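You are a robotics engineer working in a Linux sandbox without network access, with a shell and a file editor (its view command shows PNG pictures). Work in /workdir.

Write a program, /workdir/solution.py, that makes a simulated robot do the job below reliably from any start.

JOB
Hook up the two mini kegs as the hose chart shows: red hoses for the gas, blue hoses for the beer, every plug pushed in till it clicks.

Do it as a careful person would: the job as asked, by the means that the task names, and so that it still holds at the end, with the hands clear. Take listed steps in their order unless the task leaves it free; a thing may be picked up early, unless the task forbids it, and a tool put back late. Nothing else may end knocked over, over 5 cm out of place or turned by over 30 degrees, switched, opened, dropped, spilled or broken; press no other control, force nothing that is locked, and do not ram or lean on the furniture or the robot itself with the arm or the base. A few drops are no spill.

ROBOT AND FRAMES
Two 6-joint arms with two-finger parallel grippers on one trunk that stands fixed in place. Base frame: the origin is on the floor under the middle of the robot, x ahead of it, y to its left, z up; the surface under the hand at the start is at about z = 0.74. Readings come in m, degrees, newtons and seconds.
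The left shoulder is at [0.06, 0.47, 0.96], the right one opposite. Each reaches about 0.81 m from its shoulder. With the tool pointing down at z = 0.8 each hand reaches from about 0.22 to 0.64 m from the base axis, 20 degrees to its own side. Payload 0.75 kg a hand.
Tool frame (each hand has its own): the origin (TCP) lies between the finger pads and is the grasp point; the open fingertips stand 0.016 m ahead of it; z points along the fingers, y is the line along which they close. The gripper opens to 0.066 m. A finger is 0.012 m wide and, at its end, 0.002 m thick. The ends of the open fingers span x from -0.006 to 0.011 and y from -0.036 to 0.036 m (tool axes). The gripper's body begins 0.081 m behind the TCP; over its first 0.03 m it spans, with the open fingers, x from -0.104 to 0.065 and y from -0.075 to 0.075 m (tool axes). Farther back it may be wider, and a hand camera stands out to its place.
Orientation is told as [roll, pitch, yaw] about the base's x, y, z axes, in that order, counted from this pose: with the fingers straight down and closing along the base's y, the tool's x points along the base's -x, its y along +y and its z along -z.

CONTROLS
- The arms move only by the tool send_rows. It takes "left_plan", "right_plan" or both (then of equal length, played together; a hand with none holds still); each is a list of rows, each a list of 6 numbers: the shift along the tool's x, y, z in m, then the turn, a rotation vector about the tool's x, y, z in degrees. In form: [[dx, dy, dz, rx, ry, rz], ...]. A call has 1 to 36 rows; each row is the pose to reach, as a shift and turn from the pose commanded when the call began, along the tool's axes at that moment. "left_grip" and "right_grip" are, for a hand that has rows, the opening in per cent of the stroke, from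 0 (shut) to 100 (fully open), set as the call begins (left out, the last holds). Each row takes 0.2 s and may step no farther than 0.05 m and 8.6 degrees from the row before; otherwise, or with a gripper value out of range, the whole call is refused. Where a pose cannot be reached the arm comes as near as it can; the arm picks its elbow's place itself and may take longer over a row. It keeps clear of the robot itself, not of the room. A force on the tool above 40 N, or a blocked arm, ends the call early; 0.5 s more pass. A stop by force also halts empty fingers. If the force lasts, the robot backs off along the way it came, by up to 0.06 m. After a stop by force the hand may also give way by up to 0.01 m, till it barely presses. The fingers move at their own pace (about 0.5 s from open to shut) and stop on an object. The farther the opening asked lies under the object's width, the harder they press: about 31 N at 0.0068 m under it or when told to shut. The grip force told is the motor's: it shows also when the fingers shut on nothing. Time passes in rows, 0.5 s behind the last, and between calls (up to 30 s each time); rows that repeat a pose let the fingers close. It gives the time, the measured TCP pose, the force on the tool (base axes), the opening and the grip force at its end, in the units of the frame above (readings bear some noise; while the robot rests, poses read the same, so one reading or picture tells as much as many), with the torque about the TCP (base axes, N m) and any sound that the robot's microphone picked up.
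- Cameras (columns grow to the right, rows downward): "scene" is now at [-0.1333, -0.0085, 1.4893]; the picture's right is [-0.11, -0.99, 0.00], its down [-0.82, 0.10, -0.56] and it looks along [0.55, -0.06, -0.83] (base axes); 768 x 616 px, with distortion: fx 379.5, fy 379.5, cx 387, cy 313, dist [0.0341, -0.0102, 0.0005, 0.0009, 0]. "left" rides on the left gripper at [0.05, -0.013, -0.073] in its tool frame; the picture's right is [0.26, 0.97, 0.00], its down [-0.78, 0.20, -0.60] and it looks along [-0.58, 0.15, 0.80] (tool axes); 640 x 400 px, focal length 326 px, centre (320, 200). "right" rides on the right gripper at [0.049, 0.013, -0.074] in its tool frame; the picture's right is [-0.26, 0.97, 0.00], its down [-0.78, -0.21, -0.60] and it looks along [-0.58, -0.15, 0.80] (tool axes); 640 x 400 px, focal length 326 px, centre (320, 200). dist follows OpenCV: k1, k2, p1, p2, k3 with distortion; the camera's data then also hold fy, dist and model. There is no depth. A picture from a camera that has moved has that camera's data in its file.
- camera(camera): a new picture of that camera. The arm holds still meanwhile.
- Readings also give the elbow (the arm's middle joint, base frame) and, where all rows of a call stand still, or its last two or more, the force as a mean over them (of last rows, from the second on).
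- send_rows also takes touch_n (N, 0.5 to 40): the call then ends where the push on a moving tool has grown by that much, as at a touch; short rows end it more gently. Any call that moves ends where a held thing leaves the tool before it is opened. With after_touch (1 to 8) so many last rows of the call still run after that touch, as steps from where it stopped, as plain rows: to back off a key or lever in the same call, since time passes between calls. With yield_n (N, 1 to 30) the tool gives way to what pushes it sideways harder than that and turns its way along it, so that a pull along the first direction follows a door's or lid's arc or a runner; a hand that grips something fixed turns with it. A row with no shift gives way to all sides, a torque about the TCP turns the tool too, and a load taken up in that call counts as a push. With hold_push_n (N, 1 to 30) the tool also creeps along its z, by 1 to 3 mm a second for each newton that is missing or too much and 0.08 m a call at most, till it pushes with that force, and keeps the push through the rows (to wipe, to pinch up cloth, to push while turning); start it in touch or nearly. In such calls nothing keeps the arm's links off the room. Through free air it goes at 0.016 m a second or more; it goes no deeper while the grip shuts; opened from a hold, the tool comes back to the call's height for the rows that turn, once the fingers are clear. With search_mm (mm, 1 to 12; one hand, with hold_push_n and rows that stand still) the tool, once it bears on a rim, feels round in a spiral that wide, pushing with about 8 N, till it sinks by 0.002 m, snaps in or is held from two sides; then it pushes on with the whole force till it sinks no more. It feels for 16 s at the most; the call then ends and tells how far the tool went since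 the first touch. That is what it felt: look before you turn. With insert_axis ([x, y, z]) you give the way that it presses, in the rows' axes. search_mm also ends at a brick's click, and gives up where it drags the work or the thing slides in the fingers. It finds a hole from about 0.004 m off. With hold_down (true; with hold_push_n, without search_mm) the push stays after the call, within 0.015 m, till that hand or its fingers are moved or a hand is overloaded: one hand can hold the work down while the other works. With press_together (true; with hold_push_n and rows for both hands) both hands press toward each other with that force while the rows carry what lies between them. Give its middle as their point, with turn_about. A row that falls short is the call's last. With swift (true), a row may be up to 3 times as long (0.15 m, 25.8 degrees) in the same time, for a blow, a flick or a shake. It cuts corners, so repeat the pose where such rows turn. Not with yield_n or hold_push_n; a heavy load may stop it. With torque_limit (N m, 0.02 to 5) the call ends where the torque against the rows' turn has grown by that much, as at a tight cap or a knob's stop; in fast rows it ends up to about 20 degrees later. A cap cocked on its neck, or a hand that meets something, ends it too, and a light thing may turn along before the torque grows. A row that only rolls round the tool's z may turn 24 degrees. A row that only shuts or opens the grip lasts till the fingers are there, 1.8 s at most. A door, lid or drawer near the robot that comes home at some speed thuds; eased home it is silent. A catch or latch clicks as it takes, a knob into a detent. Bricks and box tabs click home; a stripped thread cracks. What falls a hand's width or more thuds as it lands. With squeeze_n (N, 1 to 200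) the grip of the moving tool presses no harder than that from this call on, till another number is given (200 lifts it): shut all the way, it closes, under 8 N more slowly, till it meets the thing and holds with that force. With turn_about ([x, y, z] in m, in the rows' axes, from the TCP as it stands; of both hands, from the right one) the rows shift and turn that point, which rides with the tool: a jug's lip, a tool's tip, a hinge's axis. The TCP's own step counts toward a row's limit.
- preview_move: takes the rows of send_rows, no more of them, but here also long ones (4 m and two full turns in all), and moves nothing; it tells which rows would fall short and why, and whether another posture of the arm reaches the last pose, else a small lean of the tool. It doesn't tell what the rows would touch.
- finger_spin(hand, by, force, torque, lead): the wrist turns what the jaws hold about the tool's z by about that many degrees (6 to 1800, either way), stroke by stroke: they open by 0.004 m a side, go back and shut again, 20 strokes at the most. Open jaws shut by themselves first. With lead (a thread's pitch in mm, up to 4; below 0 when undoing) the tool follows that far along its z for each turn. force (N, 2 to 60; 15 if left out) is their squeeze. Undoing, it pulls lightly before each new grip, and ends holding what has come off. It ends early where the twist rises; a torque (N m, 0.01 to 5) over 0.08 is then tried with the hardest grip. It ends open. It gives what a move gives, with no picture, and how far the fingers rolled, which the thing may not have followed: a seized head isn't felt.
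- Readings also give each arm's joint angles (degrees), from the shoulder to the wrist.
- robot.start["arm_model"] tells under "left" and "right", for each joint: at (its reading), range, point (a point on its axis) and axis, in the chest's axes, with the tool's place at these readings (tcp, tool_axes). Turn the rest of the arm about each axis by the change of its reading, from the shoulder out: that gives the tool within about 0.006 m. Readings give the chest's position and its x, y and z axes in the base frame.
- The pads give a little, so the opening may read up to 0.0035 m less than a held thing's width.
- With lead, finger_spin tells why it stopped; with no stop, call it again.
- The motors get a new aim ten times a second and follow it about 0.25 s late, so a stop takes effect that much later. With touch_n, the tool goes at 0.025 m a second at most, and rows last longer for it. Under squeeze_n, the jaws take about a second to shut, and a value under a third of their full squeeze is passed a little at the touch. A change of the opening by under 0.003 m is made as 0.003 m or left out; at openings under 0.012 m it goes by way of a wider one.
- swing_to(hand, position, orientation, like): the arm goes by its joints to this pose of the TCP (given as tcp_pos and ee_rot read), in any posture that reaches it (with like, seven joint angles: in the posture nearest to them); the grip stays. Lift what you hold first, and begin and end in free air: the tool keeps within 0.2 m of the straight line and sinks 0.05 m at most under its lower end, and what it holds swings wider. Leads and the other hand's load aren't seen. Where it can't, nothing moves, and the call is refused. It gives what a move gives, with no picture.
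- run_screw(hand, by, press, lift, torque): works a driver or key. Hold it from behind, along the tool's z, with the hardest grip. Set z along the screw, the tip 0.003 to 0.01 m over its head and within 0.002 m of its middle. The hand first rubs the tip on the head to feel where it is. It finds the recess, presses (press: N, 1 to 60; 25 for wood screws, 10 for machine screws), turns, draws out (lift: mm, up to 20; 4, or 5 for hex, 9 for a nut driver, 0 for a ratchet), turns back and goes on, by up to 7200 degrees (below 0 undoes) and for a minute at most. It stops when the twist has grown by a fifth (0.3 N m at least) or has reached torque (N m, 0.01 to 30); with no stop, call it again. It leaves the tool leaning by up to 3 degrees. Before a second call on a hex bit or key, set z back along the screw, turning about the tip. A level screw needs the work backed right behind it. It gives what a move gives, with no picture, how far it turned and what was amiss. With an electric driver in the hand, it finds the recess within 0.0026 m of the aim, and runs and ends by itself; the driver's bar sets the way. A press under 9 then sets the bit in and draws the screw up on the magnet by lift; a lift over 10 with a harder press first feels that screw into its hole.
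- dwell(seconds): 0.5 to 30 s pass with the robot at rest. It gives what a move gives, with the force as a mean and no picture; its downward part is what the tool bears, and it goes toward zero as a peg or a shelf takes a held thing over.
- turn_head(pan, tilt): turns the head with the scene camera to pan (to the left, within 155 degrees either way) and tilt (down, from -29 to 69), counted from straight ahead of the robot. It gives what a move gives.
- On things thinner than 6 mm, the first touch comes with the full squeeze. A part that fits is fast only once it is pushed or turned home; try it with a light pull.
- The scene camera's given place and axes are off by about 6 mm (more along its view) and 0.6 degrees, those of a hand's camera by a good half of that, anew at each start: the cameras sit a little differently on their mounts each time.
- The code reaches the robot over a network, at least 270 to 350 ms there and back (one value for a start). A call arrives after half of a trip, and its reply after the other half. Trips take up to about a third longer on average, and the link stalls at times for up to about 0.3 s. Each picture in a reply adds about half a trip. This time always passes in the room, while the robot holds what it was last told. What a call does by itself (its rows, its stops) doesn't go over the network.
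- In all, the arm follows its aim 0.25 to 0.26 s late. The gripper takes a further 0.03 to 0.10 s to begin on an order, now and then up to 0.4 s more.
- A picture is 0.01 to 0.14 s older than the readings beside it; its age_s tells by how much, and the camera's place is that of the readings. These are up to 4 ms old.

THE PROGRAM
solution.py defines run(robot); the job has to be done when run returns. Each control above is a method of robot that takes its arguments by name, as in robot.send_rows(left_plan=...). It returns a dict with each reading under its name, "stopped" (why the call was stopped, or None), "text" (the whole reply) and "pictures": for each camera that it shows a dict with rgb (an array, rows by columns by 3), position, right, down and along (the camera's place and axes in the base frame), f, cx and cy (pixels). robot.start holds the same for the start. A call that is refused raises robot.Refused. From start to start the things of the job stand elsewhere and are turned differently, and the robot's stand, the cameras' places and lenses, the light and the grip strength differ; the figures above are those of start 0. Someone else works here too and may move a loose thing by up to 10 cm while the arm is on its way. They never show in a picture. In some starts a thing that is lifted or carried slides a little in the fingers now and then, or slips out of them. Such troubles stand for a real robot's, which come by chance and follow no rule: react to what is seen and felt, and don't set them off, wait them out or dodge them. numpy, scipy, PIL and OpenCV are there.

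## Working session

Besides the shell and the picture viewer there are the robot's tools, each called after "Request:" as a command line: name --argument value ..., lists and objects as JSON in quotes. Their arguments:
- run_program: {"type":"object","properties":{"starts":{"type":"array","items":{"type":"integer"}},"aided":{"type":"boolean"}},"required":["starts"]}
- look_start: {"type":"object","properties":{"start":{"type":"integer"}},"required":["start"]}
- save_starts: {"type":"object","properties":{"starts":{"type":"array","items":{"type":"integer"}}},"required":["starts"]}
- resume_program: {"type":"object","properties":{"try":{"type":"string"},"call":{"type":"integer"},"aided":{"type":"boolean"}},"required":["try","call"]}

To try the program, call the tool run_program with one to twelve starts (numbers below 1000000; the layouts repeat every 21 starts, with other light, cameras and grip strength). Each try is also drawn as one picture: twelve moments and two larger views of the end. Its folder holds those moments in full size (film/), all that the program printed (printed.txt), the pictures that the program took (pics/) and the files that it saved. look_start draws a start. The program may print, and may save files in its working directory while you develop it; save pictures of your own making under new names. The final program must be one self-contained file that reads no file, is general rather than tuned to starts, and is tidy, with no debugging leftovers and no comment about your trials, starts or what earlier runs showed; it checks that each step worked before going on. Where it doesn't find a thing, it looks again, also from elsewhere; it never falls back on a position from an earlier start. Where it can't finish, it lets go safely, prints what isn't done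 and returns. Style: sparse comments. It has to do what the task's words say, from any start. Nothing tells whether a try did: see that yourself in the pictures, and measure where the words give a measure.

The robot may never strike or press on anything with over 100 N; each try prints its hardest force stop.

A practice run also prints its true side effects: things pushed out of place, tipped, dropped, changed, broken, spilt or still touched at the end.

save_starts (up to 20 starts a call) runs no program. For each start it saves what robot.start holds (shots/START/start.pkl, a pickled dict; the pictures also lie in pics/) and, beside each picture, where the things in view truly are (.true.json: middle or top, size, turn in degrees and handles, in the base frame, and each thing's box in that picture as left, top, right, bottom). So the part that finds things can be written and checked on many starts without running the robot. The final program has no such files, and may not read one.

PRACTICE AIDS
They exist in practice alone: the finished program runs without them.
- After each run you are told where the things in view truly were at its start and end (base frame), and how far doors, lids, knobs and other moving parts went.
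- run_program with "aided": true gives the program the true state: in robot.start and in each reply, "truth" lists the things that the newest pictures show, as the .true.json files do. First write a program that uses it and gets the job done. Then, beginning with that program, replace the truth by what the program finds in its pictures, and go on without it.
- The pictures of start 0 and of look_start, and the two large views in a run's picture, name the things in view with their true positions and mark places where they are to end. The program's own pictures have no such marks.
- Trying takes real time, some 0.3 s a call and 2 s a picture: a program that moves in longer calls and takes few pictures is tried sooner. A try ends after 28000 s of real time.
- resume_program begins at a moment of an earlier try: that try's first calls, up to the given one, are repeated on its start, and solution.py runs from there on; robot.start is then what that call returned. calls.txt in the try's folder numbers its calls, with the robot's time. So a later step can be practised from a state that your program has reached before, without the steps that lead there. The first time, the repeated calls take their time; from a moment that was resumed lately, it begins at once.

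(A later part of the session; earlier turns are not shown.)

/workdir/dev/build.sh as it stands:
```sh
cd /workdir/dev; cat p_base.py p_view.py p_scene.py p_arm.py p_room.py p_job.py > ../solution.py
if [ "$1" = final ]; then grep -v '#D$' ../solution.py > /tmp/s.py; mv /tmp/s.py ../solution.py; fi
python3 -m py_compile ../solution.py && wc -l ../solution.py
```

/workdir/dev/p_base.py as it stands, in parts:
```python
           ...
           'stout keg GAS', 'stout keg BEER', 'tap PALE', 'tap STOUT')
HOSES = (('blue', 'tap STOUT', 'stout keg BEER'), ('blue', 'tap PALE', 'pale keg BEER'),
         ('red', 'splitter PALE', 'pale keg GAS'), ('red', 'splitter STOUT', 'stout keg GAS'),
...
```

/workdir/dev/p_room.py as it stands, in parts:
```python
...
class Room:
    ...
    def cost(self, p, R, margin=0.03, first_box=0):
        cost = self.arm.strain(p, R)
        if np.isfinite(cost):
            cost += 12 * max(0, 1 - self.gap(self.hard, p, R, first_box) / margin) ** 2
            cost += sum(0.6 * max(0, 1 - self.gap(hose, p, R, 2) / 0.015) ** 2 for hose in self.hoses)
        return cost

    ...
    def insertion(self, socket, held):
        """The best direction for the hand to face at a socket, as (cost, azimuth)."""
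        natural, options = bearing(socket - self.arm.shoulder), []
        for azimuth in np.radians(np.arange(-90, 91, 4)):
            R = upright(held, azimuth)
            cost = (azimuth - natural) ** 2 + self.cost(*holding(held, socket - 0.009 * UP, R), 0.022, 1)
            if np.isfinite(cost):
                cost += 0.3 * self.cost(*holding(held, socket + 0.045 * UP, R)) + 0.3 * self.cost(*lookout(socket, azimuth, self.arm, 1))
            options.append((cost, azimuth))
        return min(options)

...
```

```bash
cd /workdir/dev; cat p_job.py
```

```text
# ---------------------------------------------------------------- the job

USUAL_HOLD = Part(np.array([0.003, 0, 0.008]), np.array([0.82, 0, 0.572]))
AIM_OFFSETS = 0.001 * np.array([(-1.2, 0), (-2.8, 0), (0.4, 0), (-1.2, 1.6), (-1.2, -1.6), (-1.2, 0), (-4, 0), (2, 0)])


def pitch_for(socket):
    return 41 if 'tap' in socket else 37


class Job:
    def __init__(self, robot):
        self.robot, self.state = robot, robot.start
        self.arms = [Arm(self, 'left'), Arm(self, 'right')]
        self.clicks = 0
        self.sockets = {}
        self.filled = {}
        self.failures = []
        self.held = self.colour = None
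        self.shift = np.zeros(3)
        self.calls = 0  #D

    def call(self, name, **arguments):
        self.calls += 1  #D
        self.state = getattr(self.robot, name)(**arguments)
        self.clicks += any(word in str(self.state.get('heard')) for word in ('snap', 'click'))
        if self.state.get('heard'): self.log('heard', self.state['heard'])  #D
        return self.state

    def log(self, *what):  #D
        print('%3d %4d' % (self.calls, self.state['clock']), *[np.round(w, 3) if isinstance(w, (float, np.floating)) else w for w in what])  #D
  #D
    def true_plug(self, p):  #D
        return [(t['centre'], t['tilt']) for t in self.truth or [] if 'plug' in t['name'] and norm(np.array(t['centre']) - p) < 0.04]  #D
  #D
    def look(self, camera):
        self.calls += 1  #D
        reply = self.robot.camera(camera=camera)
        self.truth = reply.get('truth')  #D
        return View(reply['pictures'][camera])

    def room(self, arm, hose=None):
        hoses = [hose_beads(seated(self.sockets[a]), seated(self.sockets[b]))
                 for _, a, b in HOSES if a in self.filled and b in self.filled]
        if hose is not None:
            hoses.append(hose_beads(*[Part(end.centre - self.shift, end.axis) for end in hose]))
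        return Room(arm, equipment_beads(self.sockets, self.filled), hoses, self.shift)

    def anchored(self, anchor, plug):
        return None if anchor is None else (seated(self.sockets[anchor] + self.shift), plug)

    # Moving about

    def travel(self, arm, pose, hose=None, grip=None):
        room, cost = self.room(arm, hose), np.inf
        if self.held is not None:
            cost, path = room.route(carry_path(arm.pose, self.held, pose))
        if not np.isfinite(cost):
            if self.held is not None: self.log('carry by joints')  #D
            cost, path = room.route(arm.sweep(*pose))
        self.log('travel', arm.side, pose[0], 'cost', cost, 'gap', min(room.gap(room.hard, *x) for x in path))  #D
        arm.trace(path, grip)

    def park(self, arm):
        pose = np.array([0.25, 0.45 * arm.left, 1.1]), TOOL_DOWN
        if self.sockets and norm(arm.pose[0] - pose[0]) > 0.05:
            self.travel(arm, pose)
        if not arm.aim_known:
            arm.swing(*pose)

    def back_away(self, arm, opening):
        arm.relax()
        arm.grip(opening)
        self.held = None
        p, R = arm.pose
        ways = [-0.07 * R[:, 2] + 0.02 * UP, -0.05 * R[:, 2], 0.05 * UP, 0.02 * UP]
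        arm.nudge(p + next((way for way in ways if np.isfinite(arm.strain(p + way, R))), 0), R, 0.012)

    # Finding things

    def survey(self):
        for pan, tilt in ((0, 48), (-8, 55), (8, 42), (0, 36)):
            self.call('turn_head', pan=pan, tilt=tilt)
            sockets, scores = find_sockets(self.look('scene'))
            self.log('survey', np.round(scores, 2), np.array(list(sockets.values()))[:, :2].T.tolist().__repr__()[:0], *[v[:2] for v in sockets.values()])  #D
            if (np.array(scores) > [0.2, 0.15, 0.08, 0.4, 0.4]).all():
                self.sockets = sockets
                return
        raise Trouble('the sockets were not found')

    def bench_plugs(self, view, colour):
        return find_bench_plugs(view, colour, self.sockets['splitter IN'][0] + 0.03)

    def free_end(self, anchor, expected, before):
        """The loose plug of the hose that sits in the anchor socket."""
        view, start = self.look('scene'), self.sockets[anchor] + 0.02 * UP
        plugs = [plug for plug in self.bench_plugs(view, self.colour) if norm(plug.centre - start) < HOSE_LENGTH + 0.05]
        if not plugs:
            return None
        doubts = np.minimum(gaps_from(view, self.colour, start, [plug.centre for plug in plugs]) / 0.025, 4)
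        for i, plug in enumerate(plugs):
            doubts[i] += 8 * max(0, 1 - plug.score) + 2 * self.has_failed(plug)
            doubts[i] += min(norm(plug.centre - expected.centre) / 0.06, 2.5) if expected else 0
            doubts[i] += 3 * any(norm(plug.centre - old.centre) < 0.008 for old in before)
        self.log('free end', [(p.centre[:2].round(3).tolist(), round(p.score, 1), round(float(d), 1)) for p, d in zip(plugs, doubts)], expected and expected.centre)  #D
        return plugs[doubts.argmin()] if doubts.min() < 7 else None

    def has_failed(self, plug):
        return sum(norm(plug.centre - place) < 0.02 for place in self.failures)

    def sight_plug(self, arm, guess, radius, sd_axis):
        fits = [fit for fit in find_plugs(self.look(arm.side), self.colour, *guess[:2], radius, sd_axis)
                if fit.score > 0.5 and norm(fit.centre - guess.centre) < 1.5 * radius + 0.005]
        self.log('  sight', [(f.centre.round(3).tolist(), f.axis.round(2).tolist(), round(f.score, 2)) for f in fits], self.true_plug(guess.centre))  #D
        return max(fits, default=None, key=lambda fit: fit.score - 0.1 * norm(fit.centre - guess.centre) / radius
                   - angle(fit.axis, guess.axis) / 400)

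    def check_hold(self, arm):
        """Looks how the plug sits in the fingers, and returns the picture."""
        view, (p, R) = self.look(arm.side), arm.pose
        if not 0.011 < arm.reading('grip_width') < 0.0205:
            raise Trouble('the fingers do not hold a plug')
        fit = fit_held(view, self.colour, p + R @ self.held.centre, R @ self.held.axis, R[:, 1])
        if fit.score > 0.5:
            self.held = Part((fit.centre - p) @ R, fit.axis @ R, fit.score)
        self.log('  held', (self.held.centre * 1000).round(1), 'pitch %.1f side %.1f' % (held_pitch(self.held), np.degrees(self.held.axis[1])), fit.score, arm.reading('grip_width'), self.true_plug(p))  #D
        return view

    def hold_is_good(self):
        jutting = (tip_of(self.held) - FINGER_ENDS[2] * [1, 0, 1]) @ self.held.axis
        return 22 < held_pitch(self.held) < 52 and 0.0105 < jutting < 0.026

    def sight_socket(self, arm, name, azimuth, anchor):
        """The socket's ring, told from its neighbours by the pattern that they make together."""
        colour = {socket: colour for colour, *ends in HOSES for socket in ends}
        others = [place - self.sockets[name] for other, place in self.sockets.items()
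                  if other != name and other not in self.filled and colour[other] == self.colour]
        guess = self.sockets[name]
        towards = anchor is not None and (self.sockets[anchor] - guess)[1] * arm.left > 0
        for view in (0, 1, 3, 2) if towards else (1, 0, 2, 3):
            pose = lookout(guess, azimuth, arm, view)
            if not np.isfinite(arm.strain(*pose)):
                continue
            self.travel(arm, pose)
            rings = [ring for ring in find_rings(self.check_hold(arm), self.colour, guess, UP, 0.1)
                     if ring.score > 0.4 and abs(ring.centre[2] - guess[2]) < 0.035]

            def merit(ring):
                mates = sum(any(norm(mate.centre - ring.centre - step) < 0.014 for mate in rings) for step in others)
                return ring.score + 0.8 * mates - (norm(ring.centre - guess) / 0.04) ** 2

            self.log('  rings', [((r.centre - guess).round(3).tolist(), round(r.score, 2), round(merit(r), 2)) for r in rings])  #D
            ring = max(rings, key=merit, default=None)
            if ring is not None and merit(ring) > -0.5:
                self.shift = ring.centre - guess
                return ring
        raise Trouble(f'{name} was not seen')

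    def sight_ring(self, arm, ring, radius):
        rings = [fit for fit in find_rings(self.check_hold(arm), self.colour, *ring[:2], radius)
                 if fit.score > 0.45 and norm(fit.centre - ring.centre) < radius + 0.006]
        if not self.hold_is_good():
            raise Trouble('the plug has slid in the fingers')
        self.log('  ring', [(r.centre, r.axis.round(3), round(r.score, 2)) for r in rings][:1])  #D
        return max(rings, key=lambda fit: fit.score, default=ring)

    # Handling a plug

    def pick(self, arm, plug, pitch, anchor):
        self.failures.append(plug.centre)

        def grasp(near=None):
            cost, p, R = self.room(arm, self.anchored(anchor, plug)).grasp(plug, pitch, near)
            if p is not None: self.log('  grasp', arm.side, 'cost', cost, 'pitch', np.degrees(np.arcsin(plug.axis @ R[:, 2])), 'y_z', R[2, 1])  #D
            if cost > 30:
                raise Trouble('there is no room to grasp a plug')
            return p, R

        self.shift = np.zeros(3)
        pose = grasp()
        self.travel(arm, backed(*pose, 0.1), self.anchored(anchor, plug), grip=100)
        seen = self.sight_plug(arm, plug, 0.04, 15 if anchor is None else 25)
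        if seen is None:
            raise Trouble('a plug is not where it was')
        self.shift = np.clip(seen.centre - plug.centre, -0.02, 0.02) * [0.7, 0.7, 0]
        plug, pose = seen, (None, None)
        for distance in (0.05, 0.022) + (0.008,) * (anchor is not None):
            pose = grasp(pose[1])
            if distance > 0.04 and norm(rotvec(pose[1] @ arm.pose[1].T)) > 0.5:
                self.travel(arm, backed(*pose, 0.09), self.anchored(anchor, plug))
            arm.nudge(*backed(*pose, distance), grip=70 if distance > 0.04 else 52)
            seen = self.sight_plug(arm, plug, 0.015, 15 if distance > 0.04 else 10)
            if seen is None and distance > 0.02:
                raise Trouble('a plug is not where it was')
            plug = seen or plug
        p, R = grasp(pose[1])
        arm.nudge(p, R, 0.008)
        arm.grip(0)
        self.log('  shut', arm.reading('grip_width'), (arm.pose[0] - p) @ R * 1000)  #D
        if not 0.0135 < arm.reading('grip_width') < 0.0195:
            raise Trouble('the fingers did not close on the plug alone')
        self.held = Part(GRASP_POINT + [0.001, -0.003 * arm.left, 0.001], plug.axis @ R)
        arm.nudge(p + 0.06 * UP, R, 0.012)
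        self.check_hold(arm)

    def plant(self, arm, spot, side):
        """Lifts the hose till its far plug dangles, and lets that plug touch down on the spot."""
        poses = []
        for azimuth in np.radians([0, -15, 15, -30, 30]):
            R = rot(level(side * np.pi / 2 + np.pi / 2) * np.radians(45)) @ upright(self.held, azimuth)
            pose = holding(self.held, np.array([spot[0], spot[1] - 0.18 * side, BENCH + 0.385]), R)
            poses.append((arm.strain(*pose) + azimuth ** 2, pose))
        cost, (p, R) = min(poses, key=lambda option: option[0])
        self.log('plant', cost, spot)  #D
        if np.isfinite(cost):
            self.travel(arm, (p, R))
            arm.send([arm.aim] * 5)
            arm.nudge(p - 0.09 * UP, R)

    def put_down(self, arm, plug):
        cost, p, R = self.room(arm).grasp(plug, held_pitch(self.held))
        self.log('put down', cost, plug.centre)  #D
        if not np.isfinite(cost):
            raise Trouble('there is no room to put the plug down')
        R = turn_onto(R @ self.held.axis, plug.axis) @ R
        p = plug.centre - R @ self.held.centre
        self.travel(arm, (p + 0.07 * UP, R))
        arm.nudge(p + 0.008 * UP, R, 0.01)
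        self.back_away(arm, 60)

    def enter(self, arm, ring, azimuth):
        """Works the tip into the socket, as far as the catch."""
        def over(height, offset=(0, 0)):
            forward = unit(np.cross(level(azimuth + np.pi / 2), ring.axis))
            tip = ring.centre + height * ring.axis + offset[0] * forward + offset[1] * np.cross(ring.axis, forward)
            return holding(self.held, tip, upright(self.held, azimuth, ring.axis))

        def depth():
            p, R = arm.pose
            return (ring.centre - p - R @ tip_of(self.held)) @ ring.axis

        clicks = self.clicks
        arm.nudge(*over(0.05, (-0.015, 0)))
        arm.nudge(*over(0.018, (-0.012, 0)), 0.01)
        ring = self.sight_ring(arm, ring, 0.014)
        arm.nudge(*over(0.011), 0.005)
        ring = self.sight_ring(arm, ring, 0.007)
        for offset in AIM_OFFSETS:
            arm.nudge(*over(0.007, offset), 0.005)
            ring = self.sight_ring(arm, ring, 0.005)
            for height in (0.004, 0.001, -0.002):
                if height < 0: pre = (arm.pose[0] - over(0)[0]) @ rot(UP * azimuth) * 1000  #D
                arm.nudge(*over(height, offset))
            arm.press(-ring.axis, 10, 3.5, 3)
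            self.log('  try', offset * 1000, 'pre', pre.round(1), 'end', ((arm.pose[0] - over(0)[0]) @ rot(UP * azimuth) * 1000).round(1), arm.reading('wrist_force'))  #D
            for force in (13, 16):
                if depth() > 0.0028 and self.clicks == clicks:
                    arm.press(-ring.axis, force, 3.5, 2)
                    self.log('  push', force, ((arm.pose[0] - over(0)[0]) @ rot(UP * azimuth) * 1000).round(1), arm.reading('wrist_force'))  #D
            arm.relax()
            self.check_hold(arm)
            self.log('  depth', depth() * 1000)  #D
            if depth() > 0.0045 or self.clicks > clicks:
                return ring
            arm.nudge(arm.pose[0] + (0.009 + depth()) * ring.axis, arm.pose[1], 0.003)
        raise Trouble('the plug does not enter its socket')

    def push_home(self, arm, ring, azimuth):
        """Lets go of the plug's sides and presses on its top, beside the hose, till it clicks."""
        clicks, up = self.clicks, ring.axis
        R = upright(USUAL_HOLD, azimuth, up)
        plug = Part(arm.pose[0] + arm.pose[1] @ self.held.centre, -up)
        aside = self.held.centre[1]
        arm.grip(42)
        self.held = None
        for force, ahead in ((22, 0), (28, 0), (30, -0.002), (32, 0.002)):
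            def on_top(height):
                return plug.centre + (0.018 + height) * up - R @ [0.011, aside, 0.013 + ahead], R

            arm.nudge(*on_top(0.007), 0.008)
            seen = self.sight_plug(arm, plug, 0.006, 4)
            if seen is None and self.clicks == clicks:
                raise Trouble('the plug has jumped out of its socket')
            plug = seen
            arm.nudge(*on_top(0.004), grip=16)
            arm.nudge(*on_top(-0.002), 0.002)
            arm.press(-up, force, 4, 3)
            self.log('  top', force, ((arm.pose[0] - on_top(0)[0]) @ rot(UP * azimuth) * 1000).round(1), arm.reading('wrist_force'), arm.reading('grip_width'))  #D
            if self.clicks > clicks:
                return
            arm.relax()
            arm.grip(42)
        raise Trouble('the plug does not click')

    def plug_in(self, arm, name, far_end, anchor):
        socket, clicks = self.sockets[name], self.clicks
        self.shift = np.zeros(3)
        azimuth = self.room(arm, (seated(socket), far_end)).insertion(socket, self.held)[1]
        ring = self.sight_socket(arm, name, azimuth, anchor)
        if not self.hold_is_good():
            raise Trouble('the plug has slid in the fingers')
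        far_end = Part(far_end.centre + self.shift, far_end.axis)
        cost, azimuth = self.room(arm, (seated(ring.centre), far_end)).insertion(ring.centre, self.held)
        self.log('insert', name, arm.side, 'cost', cost, 'az', np.degrees(azimuth))  #D
        if not np.isfinite(cost):
            raise Trouble(f'{name} is out of reach')
        ring = self.enter(arm, ring, azimuth)
        if self.clicks == clicks:
            self.push_home(arm, ring, azimuth)
        self.filled[name] = True
        self.log('SEATED', name)  #D
        self.back_away(arm, 45)
        self.look(arm.side); self.log('  after', self.true_plug(ring.centre))  #D

    # Choosing what to do

    def spots(self, view, socket, partner):
        """Places where the loose end of a hose in this socket could wait, as (cost, plug), best first."""
        place = self.sockets[socket]
        free = ndimage.distance_transform_edt(cv2.blur(np.maximum(*view.colour.values()), (3, 3)) < 0.3)
        plugs = self.bench_plugs(view, self.colour)
        rooms = [self.room(arm) for arm in self.arms]
        costs = [room.insertion(self.sockets[partner], USUAL_HOLD)[0] for room in rooms]
        rear, reach = (0.6, 0.26) if place[2] > 0.86 else (0.35, 0.3)
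        options = []
        for turn, radius in itertools.product((-58, -48, -38, -26, 26, 38, 48, 58), (reach, reach - 0.035)):
            way = -level(np.radians(turn))
            plug = Part(place * [1, 1, 0] + radius * way + (BENCH + 0.016) * UP, way * np.cos(rear) - UP * np.sin(rear))
            if plug.centre[0] < place[0] - 0.28 or plug.centre[1] > self.sockets['regulator OUT'][1] + 0.1:
                continue
            cost = min((cost + room.grasp(plug, pitch_for(partner))[0] for room, cost in zip(rooms, costs) if cost < 20), default=np.inf)
            cost += ((abs(turn) - 50) / 20) ** 2 + 10 * (reach - radius)
            cost += max(0, 1 - sample(free, view.project(plug.centre[None]))[0] * view.depth(plug.centre) / view.f / 0.03)
            cost += sum(3 * max(0, 1 - norm(other.centre - plug.centre) / 0.07) for other in plugs if other.score > 0.8)
            options.append((cost, plug))
        return sorted(options, key=lambda option: option[0])

    def crowding(self, view, plug):
        """How much hose lies where the fingers would come down beside a plug."""
        side = unit(np.cross(UP, plug.axis))
        places = np.array([plug.centre + s * plug.axis + t * side for s in (-0.008, 0, 0.008)
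                           for t in (-0.024, -0.019, 0.019, 0.024)])
        return sample(np.maximum(*view.colour.values()), view.project(places)).mean()

    def first_end(self, ends):
        """Takes any loose hose and plugs it into one of the two sockets."""
        self.shift = np.zeros(3)
        view = self.look('scene')
        plugs = [Part(plug.centre, unit(plug.axis * [1, 1, 0]), plug.score) for plug in self.bench_plugs(view, self.colour)]
        options = []
        for name, partner in (ends, ends[::-1]):
            spots = self.spots(view, name, partner)
            for arm in self.arms:
                room = self.room(arm)
                reach = room.insertion(self.sockets[name], USUAL_HOLD)[0]
                for plug in plugs if np.isfinite(reach) else []:
                    cost = reach + room.grasp(plug, pitch_for(name))[0] + 12 * self.crowding(view, plug)
                    cost += 30 * max(0, 0.95 - plug.score) + 3 * self.has_failed(plug)
                    options += [(cost + wait + 5 * (plug.axis[1] * spot.axis[1] > 0), arm, plug, name, spot) for wait, spot in spots]
        cost, arm, plug, name, spot = min(options, key=lambda option: option[0], default=[np.inf] * 5)
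        if not np.isfinite(cost):
            raise Trouble(f'no {self.colour} hose was found within reach')
        self.log('FIRST', name, arm.side, 'cost', cost, plug.centre, plug.axis, 'crowd', self.crowding(view, plug), 'spot', spot.centre)  #D
        self.expected, self.before = spot, plugs
        self.rest = Part(np.array([self.sockets[name][0] - 0.22, plug.centre[1], BENCH + 0.009]), np.array([0, np.sign(plug.axis[1]), 0]))
        self.pick(arm, plug, pitch_for(name), None)
        self.plant(arm, spot.centre, np.sign(spot.axis[1]))
        self.plug_in(arm, name, spot, None)

    def second_end(self, anchor, name):
        """Plugs in the other end, or moves it first to where an arm that reaches the socket can take it."""
        self.shift = np.zeros(3)
        plug = self.free_end(anchor, self.expected, self.before) or self.expected
        if plug is None:
            raise Trouble('the loose end of a hose was not found')
        rear = 0.6 if self.sockets[anchor][2] > 0.86 else 0.35
        way = unit(unit(plug.axis * [1, 1, 0]) + unit((plug.centre - self.sockets[anchor]) * [1, 1, 0]))
        plug = Part(plug.centre, way * np.cos(rear) - UP * np.sin(rear))
        options = []
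        for arm in self.arms:
            room = self.room(arm, self.anchored(anchor, plug))
            reach = self.room(arm).insertion(self.sockets[name], USUAL_HOLD)[0]
            options.append((room.grasp(plug, pitch_for(name))[0] + min(reach, 15), reach < 15, arm))
        cost, reaches, arm = min(options, key=lambda option: option[0])
        self.log('SECOND', name, arm.side, 'cost', cost, reaches, plug.centre)  #D
        self.rest = self.spots(self.look('scene'), anchor, name)[0][1]
        self.expected = None
        self.pick(arm, plug, pitch_for(name), anchor)
        if not (reaches and self.hold_is_good()):
            raise Trouble('the plug has to be taken anew')
        self.plug_in(arm, name, seated(self.sockets[anchor]), anchor)

    def recover(self):
        for arm in self.arms:
            if abs(arm.pose[0][1] * arm.left - 0.45) < 0.03 and arm.pose[0][2] > 1.05:
                continue
            if self.held is not None and arm.reading('grip_width') > 0.011:
                try:
                    arm.relax()
                    arm.nudge(arm.pose[0] + 0.04 * UP, arm.pose[1], 0.006)
                    self.put_down(arm, self.rest)
                    self.expected = self.rest
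                    continue
                except Trouble as trouble:
                    self.log('TROUBLE in recovery', trouble)  #D
            self.back_away(arm, 60)

    def connect(self, colour, *ends):
        self.colour, self.failures = colour, []
        for _ in range(10):
            todo = [name for name in ends if name not in self.filled]
            if not todo:
                return
            try:
                if len(todo) == 2:
                    self.first_end(ends)
                else:
                    self.second_end(ends[ends[0] == todo[0]], todo[0])
            except Trouble as trouble:
                print('Trying again:', trouble)
                self.log('TROUBLE', trouble)  #D
                self.recover()
            for arm in self.arms:
                self.park(arm)


def run(robot):
    np.set_printoptions(precision=4, suppress=True, linewidth=220)  #D
    job = Job(robot)
    for arm in job.arms:
        job.park(arm)
    job.survey()
    for hose in HOSES:
        job.connect(*hose)
    job.look('scene')  #D
    missing = [name for name in SOCKETS if name not in job.filled]
    print('Not plugged in: ' + ', '.join(missing) if missing else 'All five hoses are plugged in.')
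    print('\n' * 30 + ' ' * 3000)  #D
```

View /workdir/start0/pics/000_scene.png

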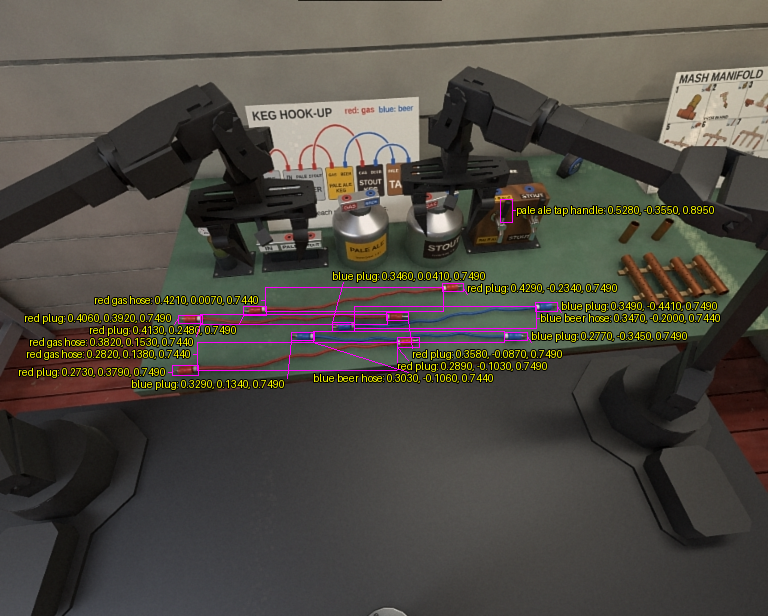

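```bash
cd /workdir/dev; cat t15.py; cat t14.py; cat lib.py; cat mont.py
```

```text
exec(open('lib.py').read()); exec(''.join(open(f).read() for f in ('p_arm.py','p_room.py','p_job.py')))
class Rb: pass
r=Rb(); r.start=pickle.load(open('../shots/0/start.pkl','rb')); j=Job(r)
v=pic('../runs/022_start0/s_scene'); j.sockets=find_sockets(v)[0]; a=j.arms[1]
AZ=np.arange(-80,101,10); print('             ',' '.join('%6d'%z for z in AZ))
for name,filled in (('tap PALE',[]),('tap STOUT',['tap PALE'])):
  j.filled=filled and {f:1 for f in filled} or {}; room=j.room(a)
  for pitch in (28,35,42,48):
    h=Part(USUAL_HOLD.centre,np.array([np.cos(np.radians(pitch)),0,np.sin(np.radians(pitch))]))
    P=[holding(h,j.sockets[name]-0.009*UP,upright(h,np.radians(z))) for z in AZ]
    print(name[:9].ljust(10),pitch,' '.join('%3d/%2s'%(room.gap(room.hard,*p,1)*1000,'x' if np.isinf(a.strain(*p)) else round(a.strain(*p))) for p in P))
exec(open('lib.py').read()); exec(''.join(open(f).read() for f in ('p_arm.py','p_room.py','p_job.py')))
class Rb: pass
r=Rb(); r.start=pickle.load(open('../shots/0/start.pkl','rb')); j=Job(r)
for f in ('022_start0/s_scene','009_start12/s_scene'):
    v=pic('../runs/'+f); j.sockets=find_sockets(v)[0]; j.look=lambda c:v; j.filled={}
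    for a in j.arms:
        t=time.time(); print(a.side,[(round(float(c),1),round(np.degrees(z))) for c,z in [j.room(a).insertion(s,USUAL_HOLD) for s in j.sockets.values()]],time.time()-t)
    def stop(*a): raise Trouble()
    j.pick=stop
    for col,*ends in HOSES:
        j.colour=col; t=time.time()
        try: j.first_end(ends)
        except Trouble as e: print(e,time.time()-t)
        for e in ends: j.filled[e]=True
import os,json,glob,pickle,time,sys
_d=os.path.dirname(os.path.abspath('lib.py'))
exec(''.join(open('/workdir/dev/'+f).read() for f in ('p_base.py','p_view.py','p_scene.py')))
np.set_printoptions(precision=4, suppress=True, linewidth=180)
def pic(f):
    f=f[:-4] if f.endswith('.png') else f
    if os.path.exists(f+'.pkl'): return View(list(pickle.load(open(f+'.pkl','rb'))['pictures'].values())[0])
    d=json.load(open(f+'.json')); d['rgb']=cv2.imread(f+'.png')[:,:,::-1]; return View(d)
def crop(v,pts,box,sc,lines=(),txt=()):
    im=cv2.resize(np.ascontiguousarray(v.rgb[box[1]:box[3],box[0]:box[2],::-1]).astype(np.uint8),None,fx=sc,fy=sc,interpolation=cv2.INTER_CUBIC)
    P=lambda p: tuple(np.round((v.project(p)-box[:2]+0.5)*sc-0.5).astype(int).tolist())
    for p in pts: cv2.circle(im,P(p),2,(0,255,255),-1)
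    for a,b in lines: cv2.line(im,P(a),P(b),(0,255,0),1)
    for p,t in txt: cv2.putText(im,t,P(p),0,0.4,(255,255,255),1)
    return im
def tile(ims,cols,out='/workdir/v/m.png'):
    H=max(i.shape[0] for i in ims);W=max(i.shape[1] for i in ims)
    ims=[np.pad(i,((0,H-i.shape[0]),(0,W-i.shape[1]),(0,0))) for i in ims]
    while len(ims)%cols: ims.append(ims[0]*0)
    cv2.imwrite(out,np.vstack([np.hstack(ims[i:i+cols]) for i in range(0,len(ims),cols)]))
import sys,cv2,numpy as np
# mont.py out cols scale files...
out,cols,sc=sys.argv[1],int(sys.argv[2]),float(sys.argv[3])
ims=[]
for f in sys.argv[4:]:
    crop=None
    if '@' in f: f,c=f.split('@'); crop=[int(v) for v in c.split(',')]
    im=cv2.imread(f)
    if crop: im=im[crop[1]:crop[3],crop[0]:crop[2]]
    im=cv2.resize(im,None,fx=sc,fy=sc,interpolation=cv2.INTER_CUBIC if sc>1 else cv2.INTER_AREA)
    cv2.putText(im,f.split('/')[-1][:-4],(3,12),0,0.45,(0,255,255),1)
    ims.append(im)
H=max(i.shape[0] for i in ims);W=max(i.shape[1] for i in ims)
ims=[np.pad(i,((0,H-i.shape[0]),(0,W-i.shape[1]),(0,0))) for i in ims]
while len(ims)%cols: ims.append(ims[0]*0)
cv2.imwrite(out,np.vstack([np.hstack(ims[i:i+cols]) for i in range(0,len(ims),cols)]))
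```

```bash
cd /workdir/dev; python3 - <<'E'
import re
def sub(f,a,b):
    s=open(f).read(); assert a in s,(f,a); open(f,'w').write(s.replace(a,b))
sub('p_base.py',"HOSES = (('blue', 'tap STOUT', 'stout keg BEER'), ('blue', 'tap PALE', 'pale keg BEER'),","HOSES = (('blue', 'tap PALE', 'pale keg BEER'), ('blue', 'tap STOUT', 'stout keg BEER'),")
sub('p_room.py',"np.arange(-90, 91, 4)","np.arange(-104, 105, 4)")
sub('p_room.py',"cost = (azimuth - natural) ** 2 + self.cost(","cost = 0.5 * (azimuth - natural) ** 2 + self.cost(")
sub('p_job.py',"        self.held = self.colour = None\n","        self.held = self.colour = self.expected = self.rest = None\n        self.before = []\n")
E
python3 t15.py; python3 t14.py; sh build.sh
```

```text
                 -80    -70    -60    -50    -40    -30    -20    -10      0     10     20     30     40     50     60     70     80     90    100
tap PALE   28 -17/ 0 -20/ 0  -2/ 0   6/ 0  -2/ 0 -12/ 0 -13/ 0 -12/ 0 -11/ 0 -12/ 4 -13/ 1 -12/ 0  -2/ 0 -14/ 0 -13/ 0  -1/ 0  -2/ 0  -2/ 0  -3/ 0
tap PALE   35  -7/ 0  -8/ 0  -1/ 0   6/ 0  -2/ 0  -8/ 0  -5/ 0  -4/ 0  -4/ 1  -4/ x  -5/ 3  -8/ 1  -2/ 0 -14/ 0 -13/ 0   4/ 0   7/ 0   7/ 0   7/ 0
tap PALE   42   4/ 0   3/ 0   5/ 0   6/ 0  -2/ 0  -2/ 0   1/ 0   3/ 0   0/ 2   0/ x   1/ 3  -2/ 1  -2/ 0  -7/ 0  -9/ 0   4/ 0  17/ 0  18/ 0  18/ 0
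tap PALE   48  13/ 0  12/ 0  11/ 0   6/ 0   0/ 0   3/ 0   7/ 0   9/ 0   4/ 1   5/ 1   7/ 1   3/ 0   0/ 0   0/ 0   0/ 0   5/ 0  20/ 0  20/ 0  20/ 0
tap STOUT  28 -11/ 0 -11/ 0 -10/ 0  -5/ 0 -21/ 0 -12/ 0 -13/ 0 -12/ 0 -11/ 1 -12/ 1 -13/ 0 -12/ 0  -2/ 0   6/ 0  10/ 0  10/ 0  10/ 0  11/ 0  11/ 0
tap STOUT  35 -10/ 0  -7/ 0  -6/ 0  -5/ 0 -19/ 0  -8/ 0  -5/ 0  -4/ 1  -4/ x  -4/ 3  -5/ 1  -8/ 0  -2/ 0   6/ 0  13/ 0  13/ 0  14/ 0  14/ 0  14/ 0
tap STOUT  42  -5/ 0  -3/ 0   1/ 0  -5/ 0  -8/ 0  -2/ 0   1/ 0   3/ 1   0/ x   0/ x   1/ 1  -2/ 0  -2/ 0   6/ 0  15/ 0  17/ 0  17/ 0  18/ 0  18/ 0
tap STOUT  48   0/ 0   1/ 0   7/ 0   1/ 0   0/ 0   0/ 0   7/ 0   9/ 1   4/ 2   5/ 1   7/ 0   3/ 0   0/ 0   6/ 0  16/ 0  20/ 0  20/ 0  20/ 0  20/ 0
left [(0.1, 4), (0.2, 4), (0.1, -4), (0.1, -8), (0.1, -24), (2.6, -36), (inf, -104), (inf, -104), (inf, -104), (inf, -104)] 0.1390833854675293
right [(inf, -104), (inf, -104), (inf, -104), (50.0, 36), (0.1, 20), (0.1, 16), (0.1, 4), (0.1, 52), (5.3, 72), (2.1, 60)] 0.1547863483428955
  0    0 FIRST pale keg BEER right cost 6.276 [0.334 0.036 0.75 ] [0. 1. 0.] crowd 0.009 spot [ 0.367  -0.2136  0.756 ]
 3.176889419555664
  0    0 FIRST stout keg BEER right cost 3.044 [ 0.264 -0.34   0.75 ] [-0.1736 -0.9848  0.    ] crowd 0.0 spot [ 0.3853 -0.0398  0.756 ]
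 2.993866443634033
  0    0 FIRST splitter PALE left cost 1.142 [ 0.278 -0.1    0.75 ] [-0. -1.  0.] crowd 0.0 spot [0.3226 0.3377 0.756 ]
 2.1505162715911865
  0    0 FIRST stout keg GAS right cost 1.451 [ 0.278 -0.1    0.75 ] [-0. -1.  0.] crowd 0.0 spot [0.3708 0.0143 0.756 ]
 1.8102352619171143
  0    0 FIRST regulator OUT left cost 0.933 [0.396 0.386 0.75 ] [0.1736 0.9848 0.    ] crowd 0.0 spot [0.4398 0.0882 0.756 ]
 1.6913602352142334
left [(0.1, 0), (0.3, 8), (0.1, -8), (0.2, -8), (0.2, -32), (inf, -104), (inf, -104), (inf, -104), (inf, -104), (inf, -104)] 0.13854122161865234
right [(inf, -104), (inf, -104), (2.2, 36), (0.2, 24), (0.1, 20), (0.1, 12), (0.1, 4), (0.1, 48), (5.3, -52), (2.2, 60)] 0.1900031566619873
  0    0 FIRST pale keg BEER right cost 6.895 [ 0.356 -0.496  0.75 ] [ 0.1736 -0.9848  0.    ] crowd 0.0 spot [0.3893 0.0972 0.756 ]
 2.049806833267212
  0    0 FIRST stout keg BEER right cost 2.784 [ 0.356 -0.496  0.75 ] [ 0.1736 -0.9848  0.    ] crowd 0.0 spot [ 0.3852 -0.0445  0.756 ]
 2.06786847114563
  0    0 FIRST splitter PALE left cost 0.996 [0.252 0.178 0.75 ] [-0.1736  0.9848  0.    ] crowd 0.0 spot [ 0.2816 -0.0717  0.756 ]
 2.507500648498535
  0    0 FIRST splitter STOUT left cost 0.909 [0.252 0.178 0.75 ] [-0.1736  0.9848  0.    ] crowd 0.0 spot [ 0.2816 -0.1237  0.756 ]
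 2.282433271408081
  0    0 FIRST splitter IN left cost 1.166 [0.252 0.178 0.75 ] [-0.1736  0.9848  0.    ] crowd 0.0 spot [ 0.3776 -0.0597  0.756 ]
 1.7119033336639404
1222 ../solution.py
```

Request:
run_program --starts '[0]' --aided true

```text
start 0: the program crashed; ended at 127 s after 59 calls; force stops 0; side effects: none; picture: runs/023_start0/film.png
truly, at the start (base frame, m): red gas hose middle [0.421, 0.007, 0.744]; red plug middle [0.413, 0.248, 0.749], turned -180.0 degrees; red plug middle [0.429, -0.234, 0.749], turned -179.0 degrees; red gas hose middle [0.382, 0.153, 0.744]; red plug middle [0.406, 0.392, 0.749], turned 173.0 degrees; red plug middle [0.358, -0.087, 0.749], turned 173.0 degrees; red gas hose middle [0.282, 0.138, 0.744]; red plug middle [0.273, 0.379, 0.749], turned 176.0 degrees; red plug middle [0.289, -0.103, 0.749], turned 175.0 degrees; blue beer hose middle [0.303, -0.106, 0.744]; blue plug middle [0.329, 0.134, 0.749], turned 168.0 degrees; blue plug middle [0.277, -0.345, 0.749], turned 171.0 degrees; blue beer hose middle [0.347, -0.2, 0.744]; blue plug middle [0.346, 0.041, 0.749], turned -180.0 degrees; blue plug middle [0.349, -0.441, 0.749], turned -180.0 degrees; pale ale tap handle middle [0.528, -0.355, 0.895], turned to 0.0 degrees (shut 0.0, open 35.0)
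truly, at the end (base frame, m): red gas hose middle [0.421, 0.007, 0.744]; red plug middle [0.413, 0.248, 0.749], turned 179.0 degrees; red plug middle [0.43, -0.234, 0.749], turned 178.0 degrees; red gas hose middle [0.382, 0.153, 0.744]; red plug middle [0.406, 0.392, 0.749], turned 173.0 degrees; red plug middle [0.358, -0.087, 0.749], turned 173.0 degrees; red gas hose middle [0.282, 0.138, 0.744]; red plug middle [0.273, 0.379, 0.749], turned 176.0 degrees; red plug middle [0.289, -0.103, 0.749], turned 175.0 degrees; blue beer hose middle [0.305, -0.104, 0.744]; blue plug middle [0.334, 0.135, 0.749], turned 166.0 degrees; blue plug middle [0.278, -0.344, 0.749], turned 168.0 degrees; blue beer hose middle [0.695, -0.067, 0.932]; blue plug middle [0.586, -0.05, 0.938], turned 83.0 degrees; blue plug middle [0.665, -0.128, 0.76], turned -82.0 degrees; pale ale keg middle [0.58, -0.022, 0.831], turned -80.0 degrees
truly, parts that move: pale ale tap handle turns from 0 (shut) to 35 (open) degrees: 0 at the start, 0 to 0 on the way, 0 at the end; stout tap handle turns from 0 (shut) to 35 (open) degrees: 0 at the start, 0 to 0 on the way, 0 at the end
the plug has jumped out of its socket
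 48  101 travel right [ 0.25 -0.45  1.1 ] cost 0.0 gap 0.112
 50  106 FIRST pale keg BEER right cost 5.28 [0.318 0.128 0.75 ] [0.1736 0.9848 0.    ] crowd 0.0 spot [ 0.367  -0.2116  0.756 ]
 50  106   grasp right cost 0.441 pitch 37.0 y_z 0.0
 50  106 travel right [0.3093 0.0787 0.8463] cost 0.006 gap 0.121
 52  116   sight [([0.333, 0.135, 0.763], [0.09, 1.0, 0.03], 0.81)] [([0.329, 0.134, 0.749], 90)]
 52  116   grasp right cost 0.054 pitch 37.0 y_z 0.0
 54  119   sight [([0.333, 0.134, 0.76], [0.1, 0.99, 0.06], 0.82)] [([0.329, 0.134, 0.749], 90)]
 54  119   grasp right cost 0.548 pitch 32.0 y_z 0.0
 56  121   sight [([0.33, 0.135, 0.761], [0.09, 1.0, 0.02], 0.89)] [([0.329, 0.134, 0.749], 90)]
 56  121   grasp right cost 0.079 pitch 37.0 y_z 0.0
 58  125   shut 0.013 [ 3.6668  0.1676 -0.5727]
Trying again: the fingers did not close on the plug alone
 58  125 TROUBLE the fingers did not close on the plug alone
Traceback (most recent call last):
  File "solution.py", line 1200, in connect
    self.first_end(ends)
    ~~~~~~~~~~~~~~^^^^^^
  File "solution.py", line 1150, in first_end
    self.pick(arm, plug, pitch_for(name), None)
    ~~~~~~~~~^^^^^^^^^^^^^^^^^^^^^^^^^^^^^^^^^^
  File "solution.py", line 985, in pick
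    raise Trouble('the fingers did not close on the plug alone')
<run_path>.Trouble: the fingers did not close on the plug alone

During handling of the above exception, another exception occurred:

Traceback (most recent call last):
  File "solution.py", line 1218, in run
    job.connect(*hose)
    ~~~~~~~~~~~^^^^^^^
  File "solution.py", line 1206, in connect
    self.recover()
    ~~~~~~~~~~~~^^
  File "solution.py", line 1190, in recover
    self.back_away(arm, 60)
    ~~~~~~~~~~~~~~^^^^^^^^^
  File "solution.py", line 856, in back_away
    arm.relax()
    ~~~~~~~~~^^
  File "solution.py", line 613, in relax
    self.send(between(self.aim, rest, 0.01, 4) + [rest] * 2)
    ~~~~~~~~~^^^^^^^^^^^^^^^^^^^^^^^^^^^^^^^^^^^^^^^^^^^^^^^
  File "solution.py", line 566, in send
    raise Trouble(f'the {self.side} arm was stopped: {reply["stopped"]}')
<run_path>.Trouble: the right arm was stopped: stopped in row 4 (right hand): the held thing left the tool; the commanded pose is now the measured one
```

```bash
cd /workdir; cat runs/023_start0/printed.txt | cut -c1-260 | head -60; ls runs/023_start0/pics | grep png | tr '\n' ' '
```

```text
  4    5 survey [0.71 0.72 0.42 0.68 0.65]  [0.561 0.278] [0.559 0.202] [0.559 0.15 ] [0.559 0.098] [0.5621 0.0036] [ 0.5719 -0.0516] [ 0.5478 -0.177 ] [ 0.5622 -0.231 ] [ 0.581 -0.355] [ 0.581 -0.435]
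  5    5 FIRST pale keg BEER right cost 5.198 [0.334 0.034 0.75 ] [0. 1. 0.] crowd 0.007 spot [ 0.367  -0.2116  0.756 ]
  5    5   grasp right cost 0.214 pitch 37.0 y_z 0.0
  5    5 travel right [ 0.334  -0.016   0.8463] cost 0.0 gap 0.096
  7   15   sight [([0.352, 0.038, 0.759], [-0.01, 1.0, 0.03], 0.81)] [([0.346, 0.041, 0.749], 90)]
  7   15   grasp right cost 0.059 pitch 37.0 y_z 0.0
  9   18   sight [([0.35, 0.037, 0.757], [-0.01, 1.0, 0.01], 0.84)] [([0.346, 0.041, 0.749], 90)]
  9   18   grasp right cost 0.073 pitch 37.0 y_z 0.0
 11   20   sight [([0.349, 0.038, 0.757], [-0.01, 1.0, 0.01], 0.9)] [([0.346, 0.041, 0.749], 90)]
 11   20   grasp right cost 0.078 pitch 37.0 y_z 0.0
 13   24   shut 0.016 [ 0.8787  1.6225 -0.1013]
 15   26   held [2.  2.1 7.2] pitch 37.2 side 0.8 0.763 0.016 [([0.347, 0.039, 0.805], 89)]
 15   26 plant 0.0 [ 0.367  -0.2116  0.756 ]
 15   26 travel right [ 0.3624 -0.0571  1.1476] cost 0.001 gap 0.099
 18   36 travel right [ 0.5222 -0.142   1.0192] cost 0.207 gap 0.082
 20   42   held [3.3 2.4 7. ] pitch 33.5 side 0.4 0.788 0.016 [([0.526, -0.13, 1.01], 9)]
 20   42   rings [([0.013, -0.01, 0.002], 0.95, np.float64(0.77))]
 20   42 insert pale keg BEER right cost 1.772 az 80.0
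 23   47   held [3.2 2.  6.8] pitch 32.6 side 0.8 0.799 0.016 [([0.585, -0.064, 0.97], 2)]
 23   47   ring [(array([ 0.5842, -0.0589,  0.9188]), array([-0.04 ,  0.011,  0.999]), 0.59)]
 25   50   held [2.6 1.8 6.5] pitch 33.6 side 0.2 0.813 0.016 [([0.588, -0.048, 0.958], 2)]
 25   50   ring [(array([ 0.5825, -0.06  ,  0.9192]), array([-0.056,  0.006,  0.998]), 0.87)]
 27   52   held [2.9 2.2 6.7] pitch 33.6 side 0.3 0.789 0.016 [([0.585, -0.051, 0.951], 1)]
 27   52   ring [(array([ 0.5823, -0.0597,  0.9194]), array([-0.058,  0.004,  0.998]), 0.87)]
 31   63   try [-1.2  0. ] pre [-1.9 -0.2  1.3] end [-2.3 -0.1 -8.1] [-7.4, -2.2, 9.9]
 32   67   push 13 [-2.5 -0.3 -8.5] [-6.6, -1.2, 14.5]
 33   71   push 16 [ -2.8  -0.2 -10.7] [-2.2, 0.3, 17.1]
 35   74   held [0.2 2.2 5.2] pitch 38.8 side 2.6 0.713 0.016 [([0.585, -0.051, 0.94], 5)]
 35   74   depth 7.223
 38   78   sight [([0.582, -0.061, 0.942], [0.05, 0.02, -1.0], 0.52)] [([0.585, -0.051, 0.94], 4)]
 41   88   top 22 [-16.5  -3.9 -59.7] [-8.8, -6.3, 3.6] 0.01
 45   95   sight [] [([0.586, -0.05, 0.938], 2)]
Trying again: the plug has jumped out of its socket
 45   95 TROUBLE the plug has jumped out of its socket
 48  101 travel right [ 0.25 -0.45  1.1 ] cost 0.0 gap 0.112
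 50  106 FIRST pale keg BEER right cost 5.28 [0.318 0.128 0.75 ] [0.1736 0.9848 0.    ] crowd 0.0 spot [ 0.367  -0.2116  0.756 ]
 50  106   grasp right cost 0.441 pitch 37.0 y_z 0.0
 50  106 travel right [0.3093 0.0787 0.8463] cost 0.006 gap 0.121
 52  116   sight [([0.333, 0.135, 0.763], [0.09, 1.0, 0.03], 0.81)] [([0.329, 0.134, 0.749], 90)]
 52  116   grasp right cost 0.054 pitch 37.0 y_z 0.0
 54  119   sight [([0.333, 0.134, 0.76], [0.1, 0.99, 0.06], 0.82)] [([0.329, 0.134, 0.749], 90)]
 54  119   grasp right cost 0.548 pitch 32.0 y_z 0.0
 56  121   sight [([0.33, 0.135, 0.761], [0.09, 1.0, 0.02], 0.89)] [([0.329, 0.134, 0.749], 90)]
 56  121   grasp right cost 0.079 pitch 37.0 y_z 0.0
 58  125   shut 0.013 [ 3.6668  0.1676 -0.5727]
Trying again: the fingers did not close on the plug alone
 58  125 TROUBLE the fingers did not close on the plug alone
Traceback (most recent call last):
  File "solution.py", line 1200, in connect
    self.first_end(ends)
    ~~~~~~~~~~~~~~^^^^^^
  File "solution.py", line 1150, in first_end
    self.pick(arm, plug, pitch_for(name), None)
    ~~~~~~~~~^^^^^^^^^^^^^^^^^^^^^^^^^^^^^^^^^^
  File "solution.py", line 985, in pick
    raise Trouble('the fingers did not close on the plug alone')
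<run_path>.Trouble: the fingers did not close on the plug alone

During handling of the above exception, another exception occurred:

000_left.png 000_right.png 000_scene.png 005_scene.png 006_scene.png 009_right.png 011_right.png 013_right.png 018_right.png 025_right.png 029_right.png 031_right.png 033_right.png 044_right.png 048_right.png 057_right.png 063_scene.png 066_right.png 068_right.png 070_right.png 
```

View /workdir/runs/023_start0/film.png

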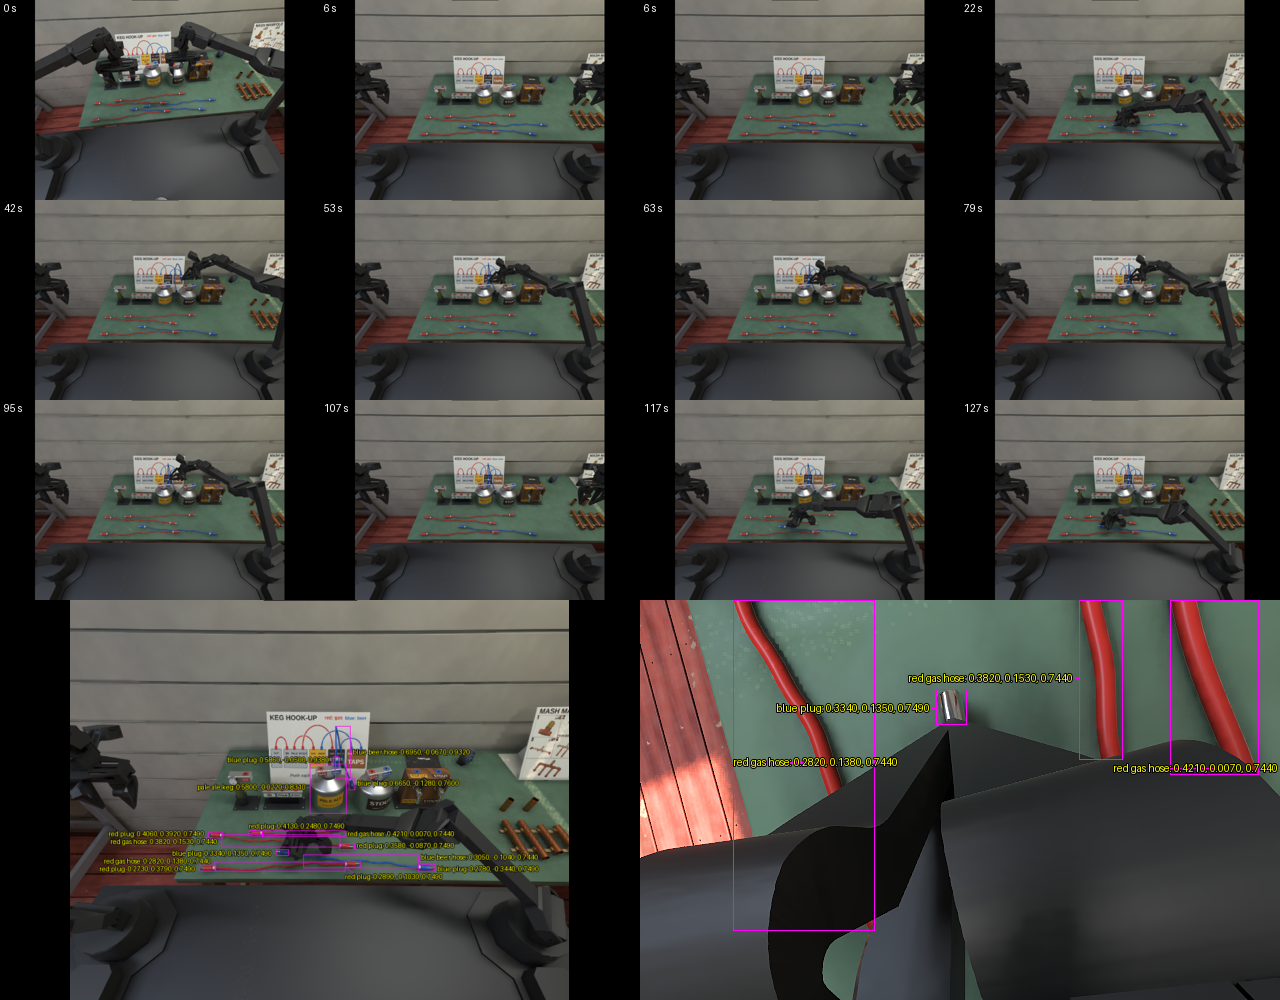

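```bash
cd /workdir/runs/023_start0; ls film; cat calls.txt | cut -c1-110 | sed -n 14,60p; python3 /workdir/dev/mont.py /workdir/v/m.png 3 0.7 pics/018_right.png pics/025_right.png pics/029_right.png pics/033_right.png pics/044_right.png pics/048_right.png pics/057_right.png pics/068_right.png pics/070_right.png
```

```text
00_0s.png
01_6s.png
02_6s.png
03_22s.png
04_42s.png
05_53s.png
06_63s.png
07_79s.png
08_95s.png
09_107s.png
10_117s.png
11_127s.png
14 26.3 s send_rows
15 26.6 s camera
16 32.8 s send_rows
17 34.6 s send_rows
18 36.8 s send_rows
19 42.3 s send_rows
20 42.8 s camera
21 45.3 s send_rows
22 47.4 s send_rows
23 47.7 s camera
24 50.1 s send_rows
25 50.4 s camera
26 52.3 s send_rows
27 52.6 s camera
28 54.4 s send_rows
29 55.8 s send_rows
30 57.2 s send_rows
31 63.1 s send_rows
32 67.3 s send_rows
33 71.6 s send_rows
34 74.0 s send_rows
35 74.3 s camera
36 76.6 s send_rows
37 78.8 s send_rows
38 79.1 s camera
39 80.8 s send_rows
40 82.7 s send_rows
41 88.7 s send_rows
42 90.4 s send_rows
43 92.0 s send_rows
44 95.1 s send_rows
45 95.5 s camera
46 97.3 s send_rows
47 98.9 s send_rows
48 101.6 s send_rows
49 106.7 s send_rows
50 107.0 s camera
51 116.6 s send_rows
52 116.9 s camera
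53 119.0 s send_rows
54 119.3 s camera
55 121.2 s send_rows
56 121.5 s camera
57 123.4 s send_rows
58 125.1 s send_rows
59 126.7 s send_rows
```

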